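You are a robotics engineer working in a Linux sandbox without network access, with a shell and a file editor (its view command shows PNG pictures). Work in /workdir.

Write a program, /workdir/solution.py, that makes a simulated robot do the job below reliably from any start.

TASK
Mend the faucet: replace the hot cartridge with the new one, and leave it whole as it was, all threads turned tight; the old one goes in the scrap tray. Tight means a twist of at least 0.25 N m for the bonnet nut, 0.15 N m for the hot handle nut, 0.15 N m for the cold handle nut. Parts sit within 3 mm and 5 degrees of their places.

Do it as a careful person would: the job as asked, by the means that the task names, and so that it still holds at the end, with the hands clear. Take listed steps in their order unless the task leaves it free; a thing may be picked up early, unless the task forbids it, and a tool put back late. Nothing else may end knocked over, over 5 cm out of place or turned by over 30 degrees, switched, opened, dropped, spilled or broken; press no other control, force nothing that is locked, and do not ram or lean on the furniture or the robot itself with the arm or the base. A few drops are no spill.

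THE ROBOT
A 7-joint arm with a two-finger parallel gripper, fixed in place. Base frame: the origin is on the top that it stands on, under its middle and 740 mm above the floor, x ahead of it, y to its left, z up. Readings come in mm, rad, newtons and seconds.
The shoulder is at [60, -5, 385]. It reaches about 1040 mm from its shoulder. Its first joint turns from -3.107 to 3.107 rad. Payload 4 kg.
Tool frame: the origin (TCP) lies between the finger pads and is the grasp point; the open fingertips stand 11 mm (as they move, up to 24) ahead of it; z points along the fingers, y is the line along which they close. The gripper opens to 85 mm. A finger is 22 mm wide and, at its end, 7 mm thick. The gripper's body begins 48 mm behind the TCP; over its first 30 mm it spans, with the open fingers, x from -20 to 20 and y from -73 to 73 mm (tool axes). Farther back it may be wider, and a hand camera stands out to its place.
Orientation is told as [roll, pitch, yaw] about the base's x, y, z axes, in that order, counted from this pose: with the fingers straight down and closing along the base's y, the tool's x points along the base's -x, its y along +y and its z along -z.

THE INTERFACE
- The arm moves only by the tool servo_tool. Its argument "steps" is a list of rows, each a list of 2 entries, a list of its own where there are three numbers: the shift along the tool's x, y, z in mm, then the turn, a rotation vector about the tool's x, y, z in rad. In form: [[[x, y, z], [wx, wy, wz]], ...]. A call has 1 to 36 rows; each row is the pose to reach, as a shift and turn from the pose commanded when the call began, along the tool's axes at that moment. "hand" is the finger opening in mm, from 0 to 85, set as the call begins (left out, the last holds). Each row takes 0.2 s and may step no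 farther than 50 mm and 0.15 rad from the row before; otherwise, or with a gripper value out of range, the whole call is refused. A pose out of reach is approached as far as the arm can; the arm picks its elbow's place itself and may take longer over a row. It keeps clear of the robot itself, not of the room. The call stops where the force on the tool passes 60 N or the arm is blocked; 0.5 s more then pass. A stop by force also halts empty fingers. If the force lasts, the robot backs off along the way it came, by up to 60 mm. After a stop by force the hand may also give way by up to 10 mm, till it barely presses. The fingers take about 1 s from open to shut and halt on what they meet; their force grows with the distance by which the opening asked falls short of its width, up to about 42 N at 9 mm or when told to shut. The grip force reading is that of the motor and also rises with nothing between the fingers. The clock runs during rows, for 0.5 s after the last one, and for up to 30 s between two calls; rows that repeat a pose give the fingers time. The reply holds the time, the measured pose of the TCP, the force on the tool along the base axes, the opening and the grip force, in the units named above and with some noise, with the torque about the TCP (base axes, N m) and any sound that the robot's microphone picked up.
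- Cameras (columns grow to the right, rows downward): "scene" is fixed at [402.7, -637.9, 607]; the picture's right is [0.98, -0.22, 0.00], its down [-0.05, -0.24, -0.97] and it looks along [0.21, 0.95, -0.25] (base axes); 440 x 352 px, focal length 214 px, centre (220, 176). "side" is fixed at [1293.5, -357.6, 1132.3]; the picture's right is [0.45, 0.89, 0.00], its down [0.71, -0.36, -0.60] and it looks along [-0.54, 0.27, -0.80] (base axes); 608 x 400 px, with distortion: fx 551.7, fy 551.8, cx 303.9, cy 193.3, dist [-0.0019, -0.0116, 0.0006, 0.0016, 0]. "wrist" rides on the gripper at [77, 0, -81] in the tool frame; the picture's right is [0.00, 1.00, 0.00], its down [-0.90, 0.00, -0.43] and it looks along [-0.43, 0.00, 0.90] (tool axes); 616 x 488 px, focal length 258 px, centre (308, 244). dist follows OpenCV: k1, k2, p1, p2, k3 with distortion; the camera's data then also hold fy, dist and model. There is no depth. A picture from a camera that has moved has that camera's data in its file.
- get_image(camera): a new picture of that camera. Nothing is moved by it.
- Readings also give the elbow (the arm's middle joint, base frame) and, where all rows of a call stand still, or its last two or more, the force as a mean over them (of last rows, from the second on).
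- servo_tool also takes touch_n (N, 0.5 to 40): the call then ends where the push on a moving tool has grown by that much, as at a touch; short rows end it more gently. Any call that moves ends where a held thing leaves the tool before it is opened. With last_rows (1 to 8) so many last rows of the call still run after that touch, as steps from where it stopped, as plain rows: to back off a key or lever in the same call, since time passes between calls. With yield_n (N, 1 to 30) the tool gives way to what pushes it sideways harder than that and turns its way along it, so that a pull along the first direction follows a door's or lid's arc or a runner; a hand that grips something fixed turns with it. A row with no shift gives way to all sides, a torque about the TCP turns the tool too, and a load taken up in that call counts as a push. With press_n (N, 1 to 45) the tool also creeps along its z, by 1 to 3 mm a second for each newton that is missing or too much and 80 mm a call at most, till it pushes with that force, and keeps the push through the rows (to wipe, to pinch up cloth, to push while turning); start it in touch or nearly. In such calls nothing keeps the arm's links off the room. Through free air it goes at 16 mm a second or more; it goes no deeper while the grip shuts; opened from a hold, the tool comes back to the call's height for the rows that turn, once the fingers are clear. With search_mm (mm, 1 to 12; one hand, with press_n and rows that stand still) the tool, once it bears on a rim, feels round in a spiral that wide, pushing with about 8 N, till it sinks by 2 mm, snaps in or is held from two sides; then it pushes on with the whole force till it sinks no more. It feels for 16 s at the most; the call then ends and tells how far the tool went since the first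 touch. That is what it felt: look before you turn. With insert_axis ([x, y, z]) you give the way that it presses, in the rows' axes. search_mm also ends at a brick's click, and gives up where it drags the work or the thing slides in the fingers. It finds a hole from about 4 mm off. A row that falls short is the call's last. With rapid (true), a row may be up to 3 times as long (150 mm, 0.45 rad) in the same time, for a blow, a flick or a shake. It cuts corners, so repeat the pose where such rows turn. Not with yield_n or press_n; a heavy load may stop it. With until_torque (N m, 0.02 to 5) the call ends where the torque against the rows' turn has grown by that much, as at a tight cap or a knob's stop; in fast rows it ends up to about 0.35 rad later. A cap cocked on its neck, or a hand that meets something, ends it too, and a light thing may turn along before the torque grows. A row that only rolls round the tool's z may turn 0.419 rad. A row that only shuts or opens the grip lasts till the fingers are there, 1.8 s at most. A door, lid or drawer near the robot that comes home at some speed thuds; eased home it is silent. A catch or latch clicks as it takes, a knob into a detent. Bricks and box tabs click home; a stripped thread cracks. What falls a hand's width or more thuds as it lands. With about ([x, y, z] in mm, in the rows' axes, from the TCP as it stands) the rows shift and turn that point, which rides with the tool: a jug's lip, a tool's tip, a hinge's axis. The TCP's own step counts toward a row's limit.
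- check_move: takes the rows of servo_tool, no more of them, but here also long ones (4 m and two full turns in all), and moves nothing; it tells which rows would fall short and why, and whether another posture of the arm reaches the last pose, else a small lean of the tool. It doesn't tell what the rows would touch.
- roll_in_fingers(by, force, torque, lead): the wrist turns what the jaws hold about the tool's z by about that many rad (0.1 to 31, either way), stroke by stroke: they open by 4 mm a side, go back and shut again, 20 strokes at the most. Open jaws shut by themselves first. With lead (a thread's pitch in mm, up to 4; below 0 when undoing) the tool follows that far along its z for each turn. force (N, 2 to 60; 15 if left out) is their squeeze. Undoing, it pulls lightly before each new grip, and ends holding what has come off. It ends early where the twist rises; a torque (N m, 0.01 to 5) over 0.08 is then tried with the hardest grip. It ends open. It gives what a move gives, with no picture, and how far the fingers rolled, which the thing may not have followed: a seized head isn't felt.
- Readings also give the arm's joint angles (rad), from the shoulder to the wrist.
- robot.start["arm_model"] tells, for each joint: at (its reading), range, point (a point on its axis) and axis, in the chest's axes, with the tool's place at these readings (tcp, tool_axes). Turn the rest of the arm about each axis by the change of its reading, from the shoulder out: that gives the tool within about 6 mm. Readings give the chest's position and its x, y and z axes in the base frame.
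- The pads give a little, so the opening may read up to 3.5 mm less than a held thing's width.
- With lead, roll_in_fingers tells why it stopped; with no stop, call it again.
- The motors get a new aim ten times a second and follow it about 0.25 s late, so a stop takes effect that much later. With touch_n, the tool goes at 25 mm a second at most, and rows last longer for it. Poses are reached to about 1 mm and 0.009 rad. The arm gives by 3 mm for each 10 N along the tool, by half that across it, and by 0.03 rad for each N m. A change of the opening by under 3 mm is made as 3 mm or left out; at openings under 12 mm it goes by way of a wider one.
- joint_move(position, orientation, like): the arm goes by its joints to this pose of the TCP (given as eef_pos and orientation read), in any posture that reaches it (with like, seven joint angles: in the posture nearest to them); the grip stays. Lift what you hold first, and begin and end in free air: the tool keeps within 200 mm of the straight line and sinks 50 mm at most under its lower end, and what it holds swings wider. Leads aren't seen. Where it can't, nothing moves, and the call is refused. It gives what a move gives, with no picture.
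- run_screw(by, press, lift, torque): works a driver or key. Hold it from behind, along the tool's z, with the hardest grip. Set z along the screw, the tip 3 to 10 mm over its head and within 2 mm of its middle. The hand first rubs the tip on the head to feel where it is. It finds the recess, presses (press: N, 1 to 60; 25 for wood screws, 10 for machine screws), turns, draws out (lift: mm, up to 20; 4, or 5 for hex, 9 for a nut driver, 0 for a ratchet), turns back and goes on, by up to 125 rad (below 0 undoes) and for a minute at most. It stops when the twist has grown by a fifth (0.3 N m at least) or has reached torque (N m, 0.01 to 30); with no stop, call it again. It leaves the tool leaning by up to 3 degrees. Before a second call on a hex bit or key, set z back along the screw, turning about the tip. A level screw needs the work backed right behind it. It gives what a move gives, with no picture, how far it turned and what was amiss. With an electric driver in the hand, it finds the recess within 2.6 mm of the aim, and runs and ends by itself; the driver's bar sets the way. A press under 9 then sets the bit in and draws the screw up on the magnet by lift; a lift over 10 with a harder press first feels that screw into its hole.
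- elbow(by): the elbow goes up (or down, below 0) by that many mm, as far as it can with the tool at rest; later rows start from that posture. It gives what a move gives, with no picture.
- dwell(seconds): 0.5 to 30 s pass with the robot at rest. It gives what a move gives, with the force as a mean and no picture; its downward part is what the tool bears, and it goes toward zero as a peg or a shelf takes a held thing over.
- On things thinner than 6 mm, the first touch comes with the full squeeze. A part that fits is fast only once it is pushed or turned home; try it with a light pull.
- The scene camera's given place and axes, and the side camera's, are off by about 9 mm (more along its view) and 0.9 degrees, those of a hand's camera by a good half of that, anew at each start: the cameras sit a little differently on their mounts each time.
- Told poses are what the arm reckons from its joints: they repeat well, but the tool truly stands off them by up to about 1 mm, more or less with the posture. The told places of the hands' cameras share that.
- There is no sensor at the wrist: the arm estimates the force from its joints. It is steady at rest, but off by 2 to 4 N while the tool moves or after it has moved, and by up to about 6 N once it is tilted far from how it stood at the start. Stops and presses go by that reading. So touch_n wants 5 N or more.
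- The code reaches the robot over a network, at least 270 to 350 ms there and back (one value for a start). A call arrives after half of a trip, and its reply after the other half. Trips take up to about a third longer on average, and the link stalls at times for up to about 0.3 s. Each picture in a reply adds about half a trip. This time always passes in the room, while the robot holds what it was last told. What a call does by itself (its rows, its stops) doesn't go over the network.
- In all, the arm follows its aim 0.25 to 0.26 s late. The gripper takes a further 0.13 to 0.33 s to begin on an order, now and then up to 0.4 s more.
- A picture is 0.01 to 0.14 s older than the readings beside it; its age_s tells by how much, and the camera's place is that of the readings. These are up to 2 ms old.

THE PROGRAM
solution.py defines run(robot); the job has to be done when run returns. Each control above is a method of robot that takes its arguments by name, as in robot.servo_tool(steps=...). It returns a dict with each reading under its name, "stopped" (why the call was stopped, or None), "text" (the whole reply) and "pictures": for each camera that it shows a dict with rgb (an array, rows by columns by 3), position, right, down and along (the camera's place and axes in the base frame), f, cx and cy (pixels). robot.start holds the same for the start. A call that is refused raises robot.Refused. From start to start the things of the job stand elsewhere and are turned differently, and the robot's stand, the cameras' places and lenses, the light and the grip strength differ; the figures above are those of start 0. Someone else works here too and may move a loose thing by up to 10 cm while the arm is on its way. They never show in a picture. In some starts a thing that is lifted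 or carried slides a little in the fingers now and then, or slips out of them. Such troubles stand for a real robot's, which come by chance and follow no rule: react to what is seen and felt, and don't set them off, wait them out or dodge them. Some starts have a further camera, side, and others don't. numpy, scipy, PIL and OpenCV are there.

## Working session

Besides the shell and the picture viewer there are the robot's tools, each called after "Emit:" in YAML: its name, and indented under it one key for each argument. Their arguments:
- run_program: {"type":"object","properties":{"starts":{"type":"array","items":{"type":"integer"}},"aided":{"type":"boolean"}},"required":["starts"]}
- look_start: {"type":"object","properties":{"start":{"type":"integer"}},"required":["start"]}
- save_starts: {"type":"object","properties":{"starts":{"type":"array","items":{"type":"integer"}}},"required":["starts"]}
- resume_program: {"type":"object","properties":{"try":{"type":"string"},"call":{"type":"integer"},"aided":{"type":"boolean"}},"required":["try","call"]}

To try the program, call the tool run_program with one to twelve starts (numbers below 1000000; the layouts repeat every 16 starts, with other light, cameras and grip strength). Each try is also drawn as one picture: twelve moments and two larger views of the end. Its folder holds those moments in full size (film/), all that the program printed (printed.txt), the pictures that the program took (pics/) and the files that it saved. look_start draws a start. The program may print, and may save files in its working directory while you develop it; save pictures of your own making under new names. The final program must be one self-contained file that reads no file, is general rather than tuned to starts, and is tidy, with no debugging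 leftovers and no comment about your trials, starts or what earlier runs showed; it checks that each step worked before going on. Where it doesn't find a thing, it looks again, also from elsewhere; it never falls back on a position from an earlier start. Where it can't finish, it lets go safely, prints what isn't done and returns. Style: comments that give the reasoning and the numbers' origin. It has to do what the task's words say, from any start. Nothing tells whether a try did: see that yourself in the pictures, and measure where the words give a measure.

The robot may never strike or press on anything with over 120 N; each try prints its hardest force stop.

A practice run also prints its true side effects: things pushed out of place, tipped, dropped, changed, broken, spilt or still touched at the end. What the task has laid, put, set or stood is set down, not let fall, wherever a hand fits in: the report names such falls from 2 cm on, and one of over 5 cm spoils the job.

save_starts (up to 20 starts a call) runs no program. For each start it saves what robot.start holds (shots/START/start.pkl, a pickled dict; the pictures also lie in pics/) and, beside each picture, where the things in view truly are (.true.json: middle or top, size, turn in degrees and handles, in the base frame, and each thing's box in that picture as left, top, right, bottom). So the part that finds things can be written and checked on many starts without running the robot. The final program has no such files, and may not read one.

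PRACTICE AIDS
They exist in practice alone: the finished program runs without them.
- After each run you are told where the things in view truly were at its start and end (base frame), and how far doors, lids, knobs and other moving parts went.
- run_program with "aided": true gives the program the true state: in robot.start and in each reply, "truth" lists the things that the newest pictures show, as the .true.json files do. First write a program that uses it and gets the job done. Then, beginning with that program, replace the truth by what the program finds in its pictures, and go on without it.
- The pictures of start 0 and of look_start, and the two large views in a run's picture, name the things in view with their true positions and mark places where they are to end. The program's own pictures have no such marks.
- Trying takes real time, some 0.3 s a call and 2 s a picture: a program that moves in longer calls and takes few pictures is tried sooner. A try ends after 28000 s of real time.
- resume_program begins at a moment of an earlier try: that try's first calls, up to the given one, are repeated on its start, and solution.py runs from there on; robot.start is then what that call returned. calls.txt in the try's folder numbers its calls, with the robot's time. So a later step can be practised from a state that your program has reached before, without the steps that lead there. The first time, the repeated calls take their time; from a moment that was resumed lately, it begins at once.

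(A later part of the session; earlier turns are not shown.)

```bash
cd /workdir && sed -n 1,420p solution.py
```

```text
"""Replaces the hot cartridge of a two-handle faucet.

The hot side comes apart from the top (handle nut, cross handle, trim bell, bonnet nut), the parts wait
on the table, the old cartridge goes into the scrap tray, and the stack is rebuilt round the new one.

Everything is found with the wrist camera, whose mount is calibrated on the faucet's two index discs.
A part is recognised by laying the outline of its model over the edges in the pictures. Grips and ways
are planned against plain solids that stand for the things. Each step checks its result; after a mishap
the part is sought again, set upright if it has fallen over, and the step starts anew.

Lengths are in mm, angles in rad, forces in N, all in the base frame unless a name says otherwise.
"""
from collections import namedtuple
from contextlib import suppress
from dataclasses import dataclass, field, replace
from functools import cached_property, lru_cache
from itertools import chain, islice, product

import cv2
import numpy as np
from scipy import ndimage, optimize
from scipy.spatial.transform import Rotation

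UP = np.array([0.0, 0.0, 1.0])
TURN = 2 * np.pi


class Failure(Exception):
    """A step that could not be completed."""


class Mishap(Failure):
    """A grip that missed or was lost, or a thing that was not where it had been: worth another try."""


# ---------------------------------------------------------------------------------------- geometry


def vec(*values):
    return np.array(values, float)


def unit(v):
    return v / np.linalg.norm(v, axis=-1, keepdims=True)


def wrap(angle):
    return (angle + np.pi) % TURN - np.pi


def rot(rotvec):
    return Rotation.from_rotvec(rotvec).as_matrix()


def rotvec(R):
    return Rotation.from_matrix(R).as_rotvec()


def swing(a, b):
    """Rotation vector of the shortest turn from direction a to direction b."""
    axis = np.cross(a, b)
    sine = np.linalg.norm(axis)
    if sine < 1e-9:
        return np.zeros(3) if a @ b > 0 else np.pi * unit(np.cross(a, [0.6, 0.8, 0.1]))
    return axis / sine * np.arctan2(sine, a @ b)


class Pose(namedtuple("Pose", "p R")):
    """A frame: its origin p, and its axes as the columns of R."""

    def __matmul__(self, other):
        return Pose(self.p + self.R @ other.p, self.R @ other.R)

    def inverse(self):
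        return Pose(-self.R.T @ self.p, self.R.T)

    def out(self, points):
        """Points given in this frame, told in its parent frame."""
        return np.asarray(points, float) @ self.R.T + self.p

    def into(self, points):
        return (np.asarray(points, float) - self.p) @ self.R

    def raised(self, height):
        return Pose(self.p + height * UP, self.R)

    def shifted(self, shift):
        return Pose(self.p + shift, self.R)

    def backed(self, distance):
        """This frame, drawn back along its own z axis."""
        return Pose(self.p - distance * self.axis, self.R)

    def spun(self, angle, about):
        """This frame, turned about the upright line through a point."""
        R = rot(angle * UP)
        return Pose(about + R @ (self.p - about), R @ self.R)

    @property
    def axis(self):
        return self.R[:, 2]

    @property
    def tilt(self):
        return np.arccos(np.clip(self.R[2, 2], -1, 1))

    @property
    def yaw(self):
        return np.arctan2(self.R[1, 0], self.R[0, 0])


def upright(p, yaw=0.0):
    """A frame with its z axis straight up."""
    return Pose(np.array(p, float), rot(yaw * UP))


def ring(radius, count, height=0.0):
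    """Points evenly spread over a level circle round the z axis."""
    angles = np.arange(count) * TURN / count
    return np.column_stack([radius * np.cos(angles), radius * np.sin(angles), np.full(count, height)])


# --------------------------------------------------------------------------------------------- arm

# The tool's axes at orientation zero, and the wrist camera's place in the tool frame, as the robot's data tell.
FINGERS_DOWN = np.diag([-1.0, 1.0, -1.0])
CAMERA = vec(77, 0, -81)
# From arm_model: the shoulder, the wrist centre's distance behind the TCP, and how near and far the
# elbow's range lets that centre be (243 and 735), less a margin.
SHOULDER = vec(60, 0, 385)
WRIST_BACK = 309.5
REACH = (246.0, 720.0)
# The links' lengths, and the elbow with the upper arm upright. A wrist that is nearer to that point than the
# forearm is long would lean the upper arm backward, toward the post and the shelves behind the robot.
UPPER_ARM, FOREARM = 420.0, 314.0
ELBOW_UP = SHOULDER + UPPER_ARM * UP
# The last joint ends at 3.05; well before that the arm helps it by swinging its elbow far out.
ROLL_LIMIT = 2.5


def tool_axes(yaw, pitch=0.0):
    """Fingers down, then leaned about their closing line: a positive pitch raises the camera."""
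    return rot(yaw * UP) @ FINGERS_DOWN @ rot([0, pitch, 0])


def wrist_of(pose):
    return pose.p - WRIST_BACK * pose.axis


def bearing(point):
    """The point's direction from the shoulder, seen from above."""
    return np.arctan2(point[1] - SHOULDER[1], point[0] - SHOULDER[0])


def lean_and_roll(pose):
    """The tool's lean from straight down, and the last joint's angle with the elbow straight up."""
    lean = swing(-UP, pose.axis)
    level = rot(-lean) @ pose.R @ FINGERS_DOWN
    return lean, wrap(np.arctan2(level[1, 0], level[0, 0]) - bearing(wrist_of(pose)) + np.pi)


def shortfall(pose):
    """The shift that brings the wrist to where the arm can have it."""
    wrist = wrist_of(pose)
    outward = unit((wrist - SHOULDER) * [1, 1, 0])
    nearest = np.sqrt(max(FOREARM ** 2 - (wrist - ELBOW_UP)[2] ** 2, 0))
    offset = wrist - SHOULDER + outward * max(nearest - (wrist - SHOULDER) @ outward, 0)
    return SHOULDER + unit(offset) * np.clip(np.linalg.norm(offset), *REACH) - wrist


def elbow_of(pose):
    """Where the elbow is when it is not swung aside."""
    offset = wrist_of(pose) - SHOULDER
    distance = np.linalg.norm(offset)
    rise = np.arccos(np.clip((distance ** 2 + UPPER_ARM ** 2 - FOREARM ** 2) / (2 * distance * UPPER_ARM), -1, 1))
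    return SHOULDER + UPPER_ARM * rot(rise * unit(np.cross(offset, UP))) @ unit(offset)


def in_reach(pose):
    """The wrist bends by 2.04 at most. A lean turns the fifth joint, which uses up roll of the seventh."""
    lean, roll = lean_and_roll(pose)
    return (np.linalg.norm(shortfall(pose)) < 1 and pose.axis @ unit(wrist_of(pose) - elbow_of(pose)) > np.cos(1.9)
            and abs(roll) <= ROLL_LIMIT - max(np.linalg.norm(lean) - 0.15, 0))


def stretch(points):
    """The level distance of points from the shoulder."""
    return np.linalg.norm((points - SHOULDER)[..., :2], axis=-1)


def pulled_into_reach(pose):
    return Pose(pose.p + shortfall(pose), pose.R)


def leaned_into_reach(pose):
    """Makes up for the last 10 mm of reach by leaning the tool about its fingertips; the pads take that."""
    shift = shortfall(pose)
    shift *= 10 / max(np.linalg.norm(shift), 10)
    tips, R = pose.out([0, 0, 20]), rot(np.cross(shift, pose.axis) / WRIST_BACK) @ pose.R
    return Pose(tips - 20 * R[:, 2], R)


def tip_lead(opening):
    """How far the fingertips stand ahead of the TCP: 11 when open, 24 when shut, on links 57 long."""
    return 24.0 - 54.0 * (1 - np.sqrt(1 - (opening / 114.3 - 0.094) ** 2))


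def straight(a, b, step):
    """Rows on the straight way from a to b. They turn by 0.12 rad at most, of the 0.15 that a row may."""
    turn = rotvec(a.R.T @ b.R)
    count = int(max(np.linalg.norm(b.p - a.p) / step, np.linalg.norm(turn) / 0.12)) + 1
    return [Pose(a.p + (b.p - a.p) * s, a.R @ rot(turn * s)) for s in np.arange(1, count + 1) / count]


def sweep(a, b, step, roll_a=None):
    """Rows from a to b that swing the wrist round the shoulder and keep the last joint in its range."""
    def coordinates(pose):
        lean, roll = lean_and_roll(pose)
        wrist = wrist_of(pose)
        return np.r_[stretch(wrist), bearing(wrist), pose.p[2], roll, lean]

    def pose_at(c):
        R = rot(c[4:]) @ tool_axes(c[3] + c[1] - np.pi)
        p = SHOULDER + c[0] * vec(np.cos(c[1]), np.sin(c[1]), 0) + WRIST_BACK * R[:, 2]
        return pulled_into_reach(Pose(vec(p[0], p[1], c[2]), R))

    start, end = coordinates(a), coordinates(b)
    if roll_a is not None:
        start[3] = roll_a
    change = end - start
    angle = abs(change[3] + change[1]) + np.linalg.norm(change[4:])
    count = int(max(1.2 * np.linalg.norm(b.p - a.p) / step, angle / 0.12)) + 1
    return [pose_at(start + change * k / count) for k in range(1, count)] + [b]


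class Arm:
    """Absolute moves on top of servo_tool, whose rows count from the pose last commanded."""

    def __init__(self, robot):
        self.robot = robot
        self.reply = robot.start
        self.aim = self.pose        # the pose last commanded
        self.loaded = False         # whether the fingers are meant to hold something
        self.fell_short = False     # whether the present posture has failed to reach a pose
        self.shelf = None           # the solid that the elbow has to keep off

    @property
    def pose(self):
        """The tool's pose as last read."""
        R = Rotation.from_euler("xyz", self.reply["orientation"]).as_matrix() @ FINGERS_DOWN
        return Pose(np.array(self.reply["eef_pos"], float), R)

    @property
    def roll(self):
        """The tool's roll as lean_and_roll reckons it, but on the turn that the last joint is really on."""
        joint = self.reply["joint angles"][6]
        return joint + wrap(lean_and_roll(self.aim)[1] - joint)

    @property
    def opening(self):
        return self.reply["opening"]

    @property
    def contorted(self):
        """A lean past the forearm's line can leave the wrist folded the other way, its roll half a turn off."""
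        fifth, sixth = self.reply["joint angles"][4:6]
        return self.fell_short or abs(wrap(fifth)) > 2 or (sixth < -0.4 and self.aim.axis[2] < -0.95)

    def servo(self, rows, end, **options):
        """One call that ends on the pose end; True if it got there. Fingers that shut have lost their load."""
        self.reply = self.robot.servo_tool(steps=[[list(map(float, v)) for v in row] for row in rows], **options)
        done = not self.reply["stopped"] and "out of reach" not in self.reply["text"]
        self.aim = end if done else self.pose
        if self.loaded and (self.opening < 3 or "left the tool" in self.reply["text"]):
            raise Mishap("it slipped out of the fingers")
        return done

    def follow(self, poses, **options):
        """Runs the poses as rows and comes to rest on the last; False if it was stopped on the way."""
        poses = [row for a, b in zip([self.aim] + poses, poses) for row in straight(a, b, 45)]
        while poses:
            steps = [self.aim.inverse() @ pose for pose in poses[:22]]
            rows = [(step.p, rotvec(step.R)) for step in steps]
            # Toward half a turn, the rotation vectors of two rows may draw farther apart than is allowed.
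            gaps = np.linalg.norm(np.diff([turn for _, turn in rows], axis=0), axis=1)
            count = 1 + np.argmax(np.r_[gaps > 0.145, True])
            end, poses = poses[count - 1], poses[count:]
            if not self.servo(rows[:count] + rows[-1:] * (not poses), end, **options):
                return False
        return True

    def can_follow(self, poses):
        """Asks the arm, as the way that its wrist folds in a steep lean depends on how it got there."""
        picks = np.unique(np.linspace(0, len(poses) - 1, 36).astype(int))
        steps = [self.aim.inverse() @ poses[index] for index in picks]
        with suppress(self.robot.Refused):
            reply = self.robot.check_move(steps=[[step.p.tolist(), rotvec(step.R).tolist()] for step in steps])
            return "fall short" not in reply["text"]
        return False

    def trust_reading(self, share):
        """In free air a miss is partly joint friction, partly a wrong idea of the commanded pose.

        Friction leaves about 1 mm and 0.009 rad, so a miss of nearly three times that is all of the second kind.
        """
        miss = self.aim.inverse() @ self.pose
        turn = rotvec(miss.R)
        if np.linalg.norm(miss.p) > 2.5 or np.linalg.norm(turn) > 0.025:
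            share = 1.0
        self.aim = self.aim @ Pose(miss.p * share, rot(turn * share))

    def glide(self, poses):
        """A move through free air. If something stops it, it goes back by three rows."""
        way = [self.aim] + poses
        # The elbow swings aside by itself as the wrist rolls, so near the shelf it is watched every few rows.
        watched = self.shelf is not None and self.shelf.distance(SHOULDER) < UPPER_ARM + 60
        count = 5 if watched else len(poses)
        for first in range(0, len(poses), count):
            if watched:
                self.mind_elbow()
            if not self.follow(poses[first:first + count]):
                why, self.fell_short = self.reply["stopped"] or "out of reach", not self.reply["stopped"]
                reached = np.argmin([np.linalg.norm(pose.out(CAMERA) - self.pose.out(CAMERA)) for pose in way])
                self.follow(straight(self.aim, way[max(reached - 3, 0)], 10))
                raise Mishap("the arm was stopped in free air: " + why)
        self.trust_reading(0.3)

    def mind_elbow(self):
        """Raises the elbow again if it has swung toward the shelf, to within a link's thickness of touching."""
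        if self.shelf.distance(self.reply["elbow"]) < min(self.shelf.distance(elbow_of(self.aim)) - 20, 180):
            self.reply = self.robot.elbow(by=300)

    def line(self, goal, step=30.0):
        self.glide(straight(self.aim, goal, step))

    def settle(self, goal):
        """Goes to the goal, and again if the joints' friction left it over 0.9 mm or 0.009 rad away."""
        for _ in range(3):
            self.line(goal)
            miss = goal.inverse() @ self.pose
            if max(np.linalg.norm(miss.p), 100 * np.linalg.norm(rotvec(miss.R))) <= 0.9:
                break

    def stroke(self, angle, lead=0.0):
        """Rolls the tool about its z (clockwise from above), advancing by the lead for each turn."""
        # A row that only rolls may turn by 0.419 rad.
        count = int(abs(angle) / 0.4) + 1
        rows = [(vec(0, 0, lead * a / TURN), vec(0, 0, a)) for a in angle * np.arange(1, count + 1) / count]
        if not self.servo(rows, self.aim @ Pose(rows[-1][0], rot(rows[-1][1]))):
            raise Mishap("the wrist was stopped in a turn")

    def twist(self, angle, torque, lead):
        """Turns a nut on by the angle at most, and opens; True if it stood the torque."""
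        self.reply = self.robot.roll_in_fingers(by=angle, force=40, torque=torque, lead=lead)
        self.aim = self.pose
        return "rose to the torque" in (self.reply["stopped"] or "")

    def feel(self, goal, force=6.0, step=2.0):
        """Goes slowly toward the goal; True if a touch ended the move. The force reading wanders by 4 N."""
        return not self.follow(straight(self.aim, goal, step), touch_n=force)

    def shove(self, height, force):
        """Works the tool straight up or down by the height; False if that takes more than the force.

        Under load the arm gives sideways too, which would cock a part in its bore. So each short step is
        aimed anew from the reading, and at the end the load is let off.
        """
        start, way, done = self.aim, np.sign(height), False
        for _ in range(16):
            gone = self.pose.p[2] - start.p[2]
            done = (height - gone) * way < 1
            if done or -way * self.reply["contact_force"][2] > force:
                break
            self.follow([self.aim @ self.pose.inverse() @ leaned_into_reach(start.raised(gone + 4 * way))])
        self.follow(straight(self.aim, self.pose, 5))
        return done

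    def find_hole(self):
        """Feels round for 3 mm under a light push."""
        self.follow([self.aim] * 14, press_n=8, search_mm=3)
        self.aim = self.pose

    def unfold(self, toward):
        """Goes high up, then by the joints into the plain posture: elbow up, fingers down, facing the point."""
        self.follow([pulled_into_reach(pose) for pose in straight(self.aim, self.aim.raised(420 - self.aim.p[2]), 25)])
        angle, self.fell_short = float(bearing(toward)), False
        position = SHOULDER + vec(450 * np.cos(angle), 450 * np.sin(angle), 35)
        with suppress(self.robot.Refused):
            self.reply = self.robot.joint_move(position=position.tolist(), orientation=[0, 0, wrap(angle + np.pi)],
                                               like=[angle, 0.3, 0, 1.5, 0, 1.3, 0])
        self.aim = self.pose

    def grip(self, opening):
        self.servo([(np.zeros(3), np.zeros(3))], self.aim, hand=float(opening))

    def wait(self, seconds):
        self.reply = self.robot.dwell(seconds=seconds)

    def picture(self):
        return self.robot.get_image(camera="wrist")["pictures"]["wrist"]


# ------------------------------------------------------------------------------------------ things

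# The faucet's frame stands on the table under the hot valve; x points to the cold one, y away from
# the spout. The sizes of the faucet, its parts, the tray and the leaflet are measured on the things.
VALVE_SPACING = 202.0
DISC_HEIGHT = 142.0
DISC_RADIUS = 8.2
HOT_DISC, COLD_DISC = vec(0, 0, DISC_HEIGHT), vec(VALVE_SPACING, 0, DISC_HEIGHT)
BORE_TOP, STEM_TOP = 78.0, 135.0
TRAY_HALF, TRAY_FLOOR, TRAY_RIM = vec(75, 60), 4.0, 28.0
LEAFLET_HALF, LEAFLET_TOP, LEAFLET_DEPTH = 210.0, vec(0, 134, 265), 200.0


@dataclass(frozen=True, eq=False)
class Part:
    """A part of the hot valve, turned round its z axis. Its frame is at the middle of its foot."""
    name: str
    seat: float          # height of the foot in the whole faucet
```

```bash
cd /workdir && sed -n 1560,2092p solution.py | cut -c1-130 | head -c 29500
```

```text
        rolls = vec(1.4, 0, -1.4) * (1 if self.arm.roll > 0 else -1)
        poses = [self.bench.vantage(point, roll, distance) for roll in rolls]
        return [self.look_from(pose) for pose in poses if pose]

    def find_faucet(self):
        """Looks from the start, then from ahead of the base, in a widening round."""
        def lookouts():
            yield self.look()
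            for angle, roll in ((0, 0), (0, -1.3), (0, 1.3), (-0.5, 0), (0.5, 0), (1, 0), (-1, 0)):
                yield self.look_from(hand_at(vec(60 + 400 * np.cos(angle), 400 * np.sin(angle), HIGH + 20), roll, 0.3))

        for view in lookouts():
            for guess in spot_faucet(view):
                overviews = self.measure_faucet(guess)
                if overviews:
                    return overviews
        raise Failure("the faucet was not found")

    def measure_faucet(self, guess):
        """Calibrates on the index discs, from high up along the deck and then from all round the hot one."""
        sightings = []

        def sight(pose):
            view = self.look_from(pose)
            for disc, colour in ((HOT_DISC, view.red), (COLD_DISC, view.blue)):
                for centre in find_discs(view, colour, guess.out(disc), 40)[:1]:
                    sightings.append((view, disc, view.project(centre)))
            return view

        overviews = [sight(hand_over(guess.out([x, 0, 0]), HIGH)) for x in (340, 120, -80)]
        if len(sightings) < 3:
            return None
        self.mount_error, guess, _ = calibrate(sightings, guess)
        close_ups = [sight(hand_at(guess.out([0, 0, height]), roll)) for roll, height in
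                     ((-1, 290), (-1.4, 240), (-2.1, 180), (-1.05, 180), (0, 180), (1.05, 180), (2.1, 180), (1.4, 240))]
        self.mount_error, faucet, miss = calibrate(sightings, guess)
        if miss > 1.5 or len(sightings) < 8:
            return None
        overviews, close_ups = ([replace(view, mount_error=self.mount_error) for view in views]
                                for views in (overviews, close_ups))
        self.bench, self.arm.shelf = Bench(faucet), wall_shelf(faucet)
        # The handle turns freely on the stem, so the way that its spokes point has to be noted.
        guesses = [self.bench.seats[HANDLE].spun(yaw, faucet.p) for yaw in np.arange(-0.6, 0.7, 0.4)]
        fit = max((refine(close_ups[1:], HANDLE, guess, freedoms([UP], [0.2 * UP]), NUT.solids(self.bench.seats[NUT]))
                   for guess in guesses), key=lambda fit: fit.score)
        self.bench.seats[HANDLE] = self.bench.places[HANDLE] = upright(guesses[0].p, fit.place.yaw)
        return overviews

    def survey(self):
        """Finds the faucet, and then the rest, first in the pictures that were taken from high up."""
        views = self.find_faucet()
        bench = self.bench
        bench.table_edge = find_table_edge(views, bench.faucet)
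        self.find_leaflet(views)
        self.find_tray(views, bench.faucet.out([150, 50, 0]), 450)
        if not self.find_in(views, NEW, []):
            self.search(NEW, bench.faucet.out([250, 0, 0]))

    def find_leaflet(self, views):
        """It only has to be kept clear of, so the job goes on if further looks show none either."""
        faucet = self.bench.faucet
        closer = ([self.look_from(hand_over(faucet.out([x, 120, 0]), HIGH))] for x in (200, -50))
        for leaflet, score in (find_leaflet(pictures, faucet) for pictures in chain([views], closer)):
            if score > 0.3:
                self.bench.leaflet = leaflet
                return

    def find_tray(self, views, near, within):
        """Seeks the tray near a point in these pictures, then from elsewhere. Half its border has to show."""
        lookouts = [self.bench.faucet.out([x, y, 0]) for x in (450, 150, -200) for y in (0, 200)]
        while True:
            tray, score = find_tray(views, near, within)
            if score > 0.5:
                self.bench.tray = tray
                return
            if not lookouts:
                raise Failure("the scrap tray was not found")
            near, within = lookouts.pop(0), 250
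            views = [self.look_from(hand_over(near, HIGH))]

    def examine(self, part, guess):
        """Looks closely at a place from three sides, and notes the part's place if it is there."""
        bench, middle = self.bench, guess.out(part.middle)
        bench.places[part] = guess
        views = self.look_round(middle, 175)
        del bench.places[part]
        fit = bench.fit_on_valve(views, part) if bench.on_valve(guess) else bench.fit_at(views, part, middle)
        if fit.score < HINT:
            return False
        fit = bench.loosen(views, part, fit)
        # What is half hidden can only give half the evidence.
        if fit.score < EVIDENCE * min(part.size, 28) * np.clip(fit.shown / 0.7, 0.5, 1) or fit.agreement < MATCH:
            return False
        # On the valve the stem hides the hole's edge, but what has dropped back over the stem has not turned over.
        overturned = part.spoke and not bench.on_valve(fit.place) and shows_underside(views, fit.place)
        bench.places[part] = fit.place @ Pose(2 * part.middle, rot([np.pi, 0, 0])) if overturned else fit.place
        # It may have pushed others aside.
        for other in bench.neighbours(part):
            fit = bench.refit(views, other)
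            if fit.agreement > 1.4 * MATCH and fit.shown > 0.5:
                bench.places[other] = fit.place
        return True

    def find_in(self, views, part, tried):
        """Examines the two likeliest places of the part in these pictures, apart from those tried before."""
        def new(point):
            return all(np.linalg.norm(point - other) > 30 for other in tried)

        bench = self.bench
        fits = [bench.fit_at(views, part, point) for point in list(filter(new, bench.suspects(views, part)))[:5]]
        for fit in sorted(fits + [bench.fit_on_valve(views, part)], key=lambda fit: -fit.score)[:2]:
            if fit.score > HINT and new(fit.place.out(part.middle)):
                if self.examine(part, fit.place):
                    return True
                tried.append(fit.place.out(part.middle))
        return False

    def search(self, part, near):
        """Looks for a lost part round this point, then over the rest of the table."""
        bench, tried = self.bench, []
        bench.places.pop(part, None)
        grid = bench.faucet.out(list(product(np.arange(-300, 601, 200), (bench.table_edge + 60, 90, 250), [0])))
        room = np.min([solid.distance(grid) for solid in bench.solids() if solid.top > 100], axis=0)
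        grid = grid[(np.linalg.norm(grid, axis=1) < 900) & (room > 30)]
        for centre in [near * [1, 1, 0], *sorted(grid, key=lambda point: np.linalg.norm(point - near))]:
            views = self.look_round(centre, 290)
            if views and self.find_in(views, part, tried):
                return
        raise Failure(f"the {part.name} was not found")

    def relocate(self, part):
        """Looks closely at the part's noted place, and searches if it is not there."""
        place = self.bench.places[part]
        if not self.examine(part, place):
            self.search(part, place.out(part.middle))

    def track(self, part):
        """Notes where the part is now; True if one picture from here showed it within 20 mm of its noted place."""
        place, fit = self.bench.places[part], self.bench.refit([self.look()], part)
        if fit.shown < 0.3:
            return True
        if fit.agreement > MATCH:
            self.bench.places[part] = fit.place
        else:
            self.search(part, place.out(part.middle))
        return fit.agreement > MATCH

    # -- taking and leaving

    def hover(self, pose, grip):
        """Opens the fingers and brings them just short of the part."""
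        self.arm.grip(grip.opening)
        self.travel(pulled_into_reach(pose.backed(grip.way_in)))

    def go_round(self, pose, grip):
        """From above the part to the pose, with the open fingers round it."""
        self.arm.settle(pulled_into_reach(pose.backed(grip.way_in - 4)))
        if self.arm.feel(pose, 8, 4):
            raise Mishap("the fingers met something on their way to it")

    def close_on(self, width):
        """Shuts the fingers; the opening tells whether they have the part. The pads give by up to 3.5 mm."""
        self.arm.grip(0)
        if abs(self.arm.opening - width) > 5:
            raise Mishap(f"the fingers closed to {self.arm.opening:.0f} mm, not to {width:.0f}")

    def carry(self, grip, rest):
        """From here on the part rides with the hand."""
        self.grip, self.rest, self.arm.loaded = grip, rest, True
        del self.bench.places[grip.part]

    def let_go(self, place):
        """Leaves the held part at this place, and draws the fingers off it."""
        grip, self.grip, self.arm.loaded = self.grip, None, False
        self.bench.places[grip.part] = place
        self.arm.grip(grip.opening)
        self.back_off(grip.way_in)

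    def back_off(self, distance):
        goal = pulled_into_reach(self.arm.aim.backed(distance))
        self.arm.line(goal, 10)
        if np.linalg.norm(self.arm.pose.p - goal.p) > 2:
            self.arm.settle(goal)

    def rake(self, part):
        """Draws a part some way out of its corner with the fingertips."""
        place = self.bench.places[part]
        for pose, stroke, gain, opening in self.bench.ways_to_rake(part, place):
            if self.manages(pose):
                self.arm.grip(opening)
                self.travel(pose.raised(40))
                self.arm.feel(pose.raised(-1), 8)
                self.arm.grip(0)
                self.arm.feel(self.arm.aim.shifted(stroke), 20, 4)
                self.arm.grip(opening)
                self.bench.places[part] = place.shifted(gain)
                return self.back_off(30)
        raise Failure(f"the hand cannot get at the {part.name}")

    def make_room(self, part):
        """Moves the nearest neighbour that can be gripped, or else the part itself."""
        for other in self.bench.neighbours(part):
            if other is not OLD and any(self.bench.plans(other, self.bench.places[other])):
                self.take(other)
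                return self.park()
        self.rake(part)

    def plans(self, part):
        return (plan for plan in self.bench.plans(part, self.bench.places[part]) if self.manages(plan.pose, plan.grip))

    def approach(self, part, suits):
        """Comes to rest just over the part, wherever it has got to, and returns the plan for taking it.

        That is the first plan that suits, or else the first of all. A loose part can be moved by someone else
        while the hand is on its way, so it is looked at once more from there.
        """
        places, plan = self.bench.places, True
        for _ in range(10):
            self.part = part
            # A fallen part is taken at a lean, from where the camera sees it too flatly to place it.
            if places[part].tilt > STANDING or not plan:
                self.relocate(part)
            plan = next(chain(filter(suits, self.plans(part)), self.plans(part)), None)
            if plan is None:
                self.make_room(part)
                continue
            self.hover(plan.pose, plan.grip)
            if self.bench.on_valve(places[part]) or places[part].tilt > STANDING:
                return plan
            before = places[part].out(part.points)
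            if self.track(part) and np.linalg.norm(places[part].out(part.points) - before, axis=1).max() < 5:
                return plan._replace(pose=places[part] @ plan.grip.held.inverse())
        raise Mishap("it was never where it had been seen")

    def take(self, part, suits=bool):
        """Picks the part up as it lies; True if it is then held upright and squarely."""
        place = self.bench.places[part]
        if self.bench.on_valve(place) and part.lead:
            self.unscrew(part)
            self.lift_off()
            return True
        plan = self.approach(part, suits)
        self.go_round(plan.pose, plan.grip)
        self.close_on(plan.grip.width)
        # The pads have brought the part to their middle; a picture tells where it sits along them.
        tool, place = self.arm.pose, self.bench.places[part]
        place = place.shifted(-tool.into(place.out(part.middle))[1] * tool.R[:, 1])
        if not self.bench.on_valve(place) and place.tilt < STANDING:
            free = freedoms([2 * np.cross(tool.R[:, 1], UP)], [0.08 * UP] if part.spoke else [])
            fit = refine([self.look()], part, place, free)
            place = fit.place if fit.agreement > MATCH else place
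        self.carry(plan.grip._replace(held=tool.inverse() @ place), rot(swing(place.axis, plan.rest[:, 2])) @ place.R)
        self.lift_off()
        return plan.direct and place.tilt < STANDING

    def lift_off(self):
        """Raises the held part clear of where it sat."""
        start, place = self.arm.aim, self.arm.aim @ self.grip.held
        if not self.bench.on_valve(place):
            return self.arm.glide(self.bench.way_out(start, self.grip))
        # Carefully at first: the cartridge's seals hold it for 15 mm, and a cover has little play on the stem.
        rise = max(self.entry(self.grip.part) + 14 - place.p[2], 0)
        if not self.arm.shove(min(rise, 18), 45):
            self.let_go(place)
            raise Mishap("it sticks on the valve")
        self.arm.line(leaned_into_reach(start.raised(rise)), 8)

    @staticmethod
    def entry(part):
        """The height that its foot passes as it leaves the valve: the stem's top, or the bore's."""
        return STEM_TOP if part in COVERS else BORE_TOP

    def set_down(self, pose):
        """Lowers the held part until it bears, however it sits in the fingers, and lets go."""
        self.travel(pulled_into_reach(pose.raised(SLIDE + 5)))
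        self.arm.settle(pulled_into_reach(pose.raised(SLIDE)))
        if not self.arm.feel(leaned_into_reach(pose.raised(-16))):
            raise Mishap("it did not come to rest where it should")
        self.let_go((self.arm.pose @ self.grip.held).raised(pose.p[2] - self.arm.pose.p[2]))

    def first_manageable(self, poses, grip):
        return next((pose for pose in islice(poses, 60) if self.manages(pose, grip)), None)

    def park(self):
        """Sets the held part down on the table, turned as planned or else as it is, and notes its place."""
        part = self.grip.part
        for rest in (self.rest, (self.arm.aim @ self.grip.held).R):
            pose = self.first_manageable(self.bench.parkings(self.grip, rest, self.arm.aim.p), self.grip)
            if pose:
                self.set_down(pose)
                # What was set down at a lean may tip or roll, and the camera sees it too flatly from there.
                return self.track(part) if pose.axis[2] < -0.98 else self.relocate(part)
        raise Failure(f"there is no room on the table for the {part.name}")

    # -- the threads

    def on_thread(self, part, place, roll):
        """The tool's pose on a threaded part with the wrist at this roll, and the grip."""
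        return grip_on(part, place, facing(place.p, roll))

    def regrip(self, part, roll, raised):
        """Lets the threaded part be, rolls the wrist back and grips it again."""
        self.arm.grip(part.width + 9)
        self.arm.stroke(self.arm.roll - roll)
        self.arm.settle(self.on_thread(part, self.bench.seats[part].raised(raised), roll)[0])
        self.close_on(part.width)

    def unscrew(self, part):
        """Turns until the thread is run out and a light pull lifts the part."""
        seat = self.bench.seats[part]
        pose, grip = self.on_thread(part, seat, -STROKE_ROLL)
        self.hover(pose.raised(self.bench.places[part].p[2] - seat.p[2]), grip)
        self.go_round(pose, grip)
        self.close_on(part.width)
        for turned in 2 * STROKE_ROLL * np.arange(1, 12):
            self.arm.stroke(-2 * STROKE_ROLL, part.lead)
            raised, pose = part.lead * min(turned / TURN, THREAD_TURNS), self.arm.aim
            if turned > THREAD_TURNS * TURN:
                if not self.arm.feel(leaned_into_reach(pose.raised(6)), 8, 1.5):
                    place = seat.raised(raised).spun(turned, seat.p)
                    return self.carry(grip._replace(held=pose.inverse() @ place), place.R)
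                self.arm.line(pose)
            self.regrip(part, -STROKE_ROLL, raised)
        raise Failure(f"the {part.name} does not come off")

    def screw_on(self, part):
        """Quick strokes to just short of the seat; the rest is left to the twist."""
        left = (THREAD_TURNS - 0.15) * TURN
        while True:
            angle = min(self.arm.roll + STROKE_ROLL, left)
            self.arm.stroke(angle, part.lead)
            left -= angle
            if left < 0.01:
                return
            self.regrip(part, STROKE_ROLL, part.lead * left / TURN)

    def twist_home(self, part, place, angle):
        """Tightens until the nut has twice stood 1.6 times the task's twist; 1.2 times if the pads slip."""
        stood = 0
        for margin in (1.6, 1.6, 1.6, 1.2, 1.2, 1.2):
            pose, grip = self.on_thread(part, place, 1.0)
            self.arm.grip(part.width + 9)
            self.arm.stroke(self.arm.roll - 1.0)
            self.arm.settle(pose)
            stood += self.arm.twist(angle, margin * part.tight, part.lead)
            if stood == 2:
                break
        self.back_off(grip.way_in)
        if stood < 2:
            raise Mishap("it did not get tight")

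    # -- putting on

    def check_grip(self):
        """A slide along the pads shows as a shift up or down the picture; a still part's fit keeps to 0.4 mm."""
        view, place = self.look(), self.arm.pose @ self.grip.held
        fit = refine([view], self.grip.part, place, freedoms([4 * view.tool.R[:, 0]]))
        if fit.agreement < MATCH or np.linalg.norm(fit.place.p - place.p) > 1.2:
            raise Mishap("it has slid in the fingers")

    def put_on(self, part):
        """Lowers the held part over the stem, or into the valve, until it bears."""
        place = self.bench.seats[part].raised(part.lead * THREAD_TURNS)
        rise = self.entry(part) - place.p[2]
        self.travel(leaned_into_reach(self.bench.stances(self.grip, place)[0][0].raised(rise + SLIDE)))
        self.check_grip()
        pose, _ = self.bench.stances(self.grip, place)[0]
        self.arm.settle(leaned_into_reach(pose.raised(rise + 6)))
        # The cartridge bears on its seals 15 mm before it is home.
        early = 18 if part is NEW else 2
        for _ in range(4):
            self.arm.feel(leaned_into_reach(pose.raised(-6)), 6, 2.5)
            if self.arm.pose.p[2] < pose.p[2] + early:
                return
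            # The fits are under 1 mm, so it may have caught on an edge: feel round for the hole, then centre again.
            self.arm.find_hole()
            self.arm.follow([leaned_into_reach(pose.raised(self.arm.pose.p[2] - pose.p[2] + 1.5))])
        if self.arm.pose.p[2] > pose.p[2] + early + 4:
            raise Mishap("it did not go on")

    def check_stem(self):
        """Touches the stem with the shut fingers; their height then tells whether the cartridge is home."""
        self.arm.grip(0)
        self.arm.feel(leaned_into_reach(self.arm.aim.backed(-35)))
        top = self.arm.pose.out([0, 0, tip_lead(0)])[2]
        self.back_off(20)
        if abs(top - STEM_TOP) > 2.5:
            raise Mishap(f"its stem ends {top - STEM_TOP:.1f} mm from where it should")

    def check_seat(self, part):
        """The part is on the stem, so one picture tells its height."""
        seat = self.bench.seats[part]
        fit = self.bench.identify([self.look()], part, [seat])
        if fit.agreement < MATCH or abs(fit.place.p[2] - seat.p[2]) > 2.5 or abs(wrap(fit.place.yaw - seat.yaw)) > 0.06:
            raise Mishap("it does not sit in its place")

    # -- the steps

    def take_off(self, part):
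        """Brings a cover from the faucet to the table, unless it has fallen there."""
        while self.bench.places[part].out(part.points)[:, 2].min() > TRAY_RIM:
            self.take(part)
            self.park()

    def scrap(self, part):
        """Sets the part down in the tray, with a grip that reaches there."""
        bench = self.bench
        if not bench.in_tray(part):
            self.take(part, lambda plan: self.first_manageable(bench.tray_stances(plan.grip, plan.rest), plan.grip))
            self.set_down(self.over_tray())
            self.track(part)
        if not bench.in_tray(part):
            raise Mishap("it did not stay in the tray")

    def over_tray(self):
        """Carries the part to the tray, wherever that has got to, and returns the pose that sets it down there."""
        bench, before = self.bench, None
        for _ in range(5):
            pose = self.first_manageable(bench.tray_stances(self.grip, self.rest), self.grip)
            if pose is None:
                raise Mishap("this grip does not reach into the tray")
            if before and np.linalg.norm(bench.tray.p - before.p) < 8:
                return pose
            before = bench.tray
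            self.find_tray([self.look_from(pulled_into_reach(pose.raised(70)))], before.p, 130)
        raise Mishap("the tray was not where it had been seen")

    def take_squarely(self, part):
        """A part that has fallen or stands in a corner is first set up on a free spot."""
        def turns(rest):
            return abs(rest[2, 2] - place.R[2, 2]) > 0.5

        def suits(plan):
            parkings = self.bench.parkings(plan.grip, plan.rest, plan.pose.p)
            return not turns(plan.rest) or self.first_manageable(parkings, plan.grip)

        for _ in range(10):
            place = self.bench.places[part]
            if self.take(part, suits):
                return
            if not turns(self.rest):
                self.bench.bad_spots.append(self.arm.aim.p)
            self.park()
        raise Failure(f"the {part.name} could not be set upright")

    def fit(self, part):
        """Puts a part on the valve, screws or presses it home, and checks that it is there."""
        self.take_squarely(part)
        self.put_on(part)
        if part.lead:
            self.grip, self.arm.loaded = None, False
            self.bench.places[part] = self.bench.seats[part]
            self.screw_on(part)
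            self.twist_home(part, self.bench.seats[part], 4.0)
        else:
            if part is NEW:
                self.arm.shove(-30, 35)
            self.let_go(self.bench.seats[part])
        if part is NEW:
            self.check_stem()
        else:
            self.check_seat(part)

    def check_cold(self):
        """The cold nut was not undone, but it has to be tight as well."""
        place = self.bench.faucet @ upright([VALVE_SPACING, 0, NUT.seat])
        pose, grip = self.on_thread(NUT, place, 1.0)
        self.hover(pose, grip)
        self.go_round(pose, grip)
        self.twist_home(NUT, place, 0.4)

    def free_hand(self):
        """Parks what is still held and backs away from what is not; True if a part was parked."""
        self.arm.loaded = bool(self.grip) and self.arm.opening > 3
        if self.arm.loaded:
            self.lift_off()
            self.park()
            return True
        self.grip = None
        self.arm.grip(min(self.arm.opening + 20, 85))
        self.back_off(45)
        return False

    def persist(self, name, step, *parts):
        """Runs a step; after a mishap it frees the hand, finds the step's part again and starts over."""
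        self.part = parts[0] if parts else None
        for attempt in range(12):
            try:
                if attempt:
                    # A part that has fallen needs a moment to come to rest.
                    self.arm.wait(2)
                    near = self.arm.pose.p
                    if not self.free_hand() and self.part:
                        self.search(self.part, near)
                return step(*parts)
            except Mishap as mishap:
                print(f"While {name}: {mishap}.")
        raise Failure("twelve attempts went wrong")

    def steps(self):
        """The job: what each step is called, the step, and its part."""
        return ([("finding the things", self.survey)]
                + [(f"taking off the {part.name}", self.take_off, part) for part in COVERS]
                + [("scrapping the old cartridge", self.scrap, OLD)]
                + [(f"fitting the {part.name}", self.fit, part) for part in (NEW,) + COVERS[::-1]]
                + [("checking the cold handle nut", self.check_cold)])

    def stand_clear(self):
        """Leaves the hand empty and high. What cannot be parked is lowered until it bears before it is let go."""
        with suppress(Exception):
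            if self.grip:
                self.free_hand()
        self.arm.loaded = False
        if self.grip:
            self.arm.feel(self.arm.aim.raised(-self.arm.aim.p[2]))
        self.arm.grip(min(self.arm.opening + 20, 85))
        back = pulled_into_reach(self.arm.aim.backed(40))
        high = pulled_into_reach(back.raised(max(HIGH - back.p[2], 0)))
        self.arm.follow(straight(self.arm.aim, back, 10) + straight(back, high, 20))


def run(robot):
    """Does the job, or as much of it as can be done, and leaves the hand clear."""
    job = Job(robot)
    to_do = job.steps()
    try:
        while to_do:
            job.persist(*to_do[0])
            to_do.pop(0)
        print("The faucet is mended.")
    except Exception as problem:  # whatever it was, the hand still has to let go safely
        print(f"Stopped: {problem}. Not done: {', '.join(name for name, *_ in to_do)}.")
    job.stand_clear()
```

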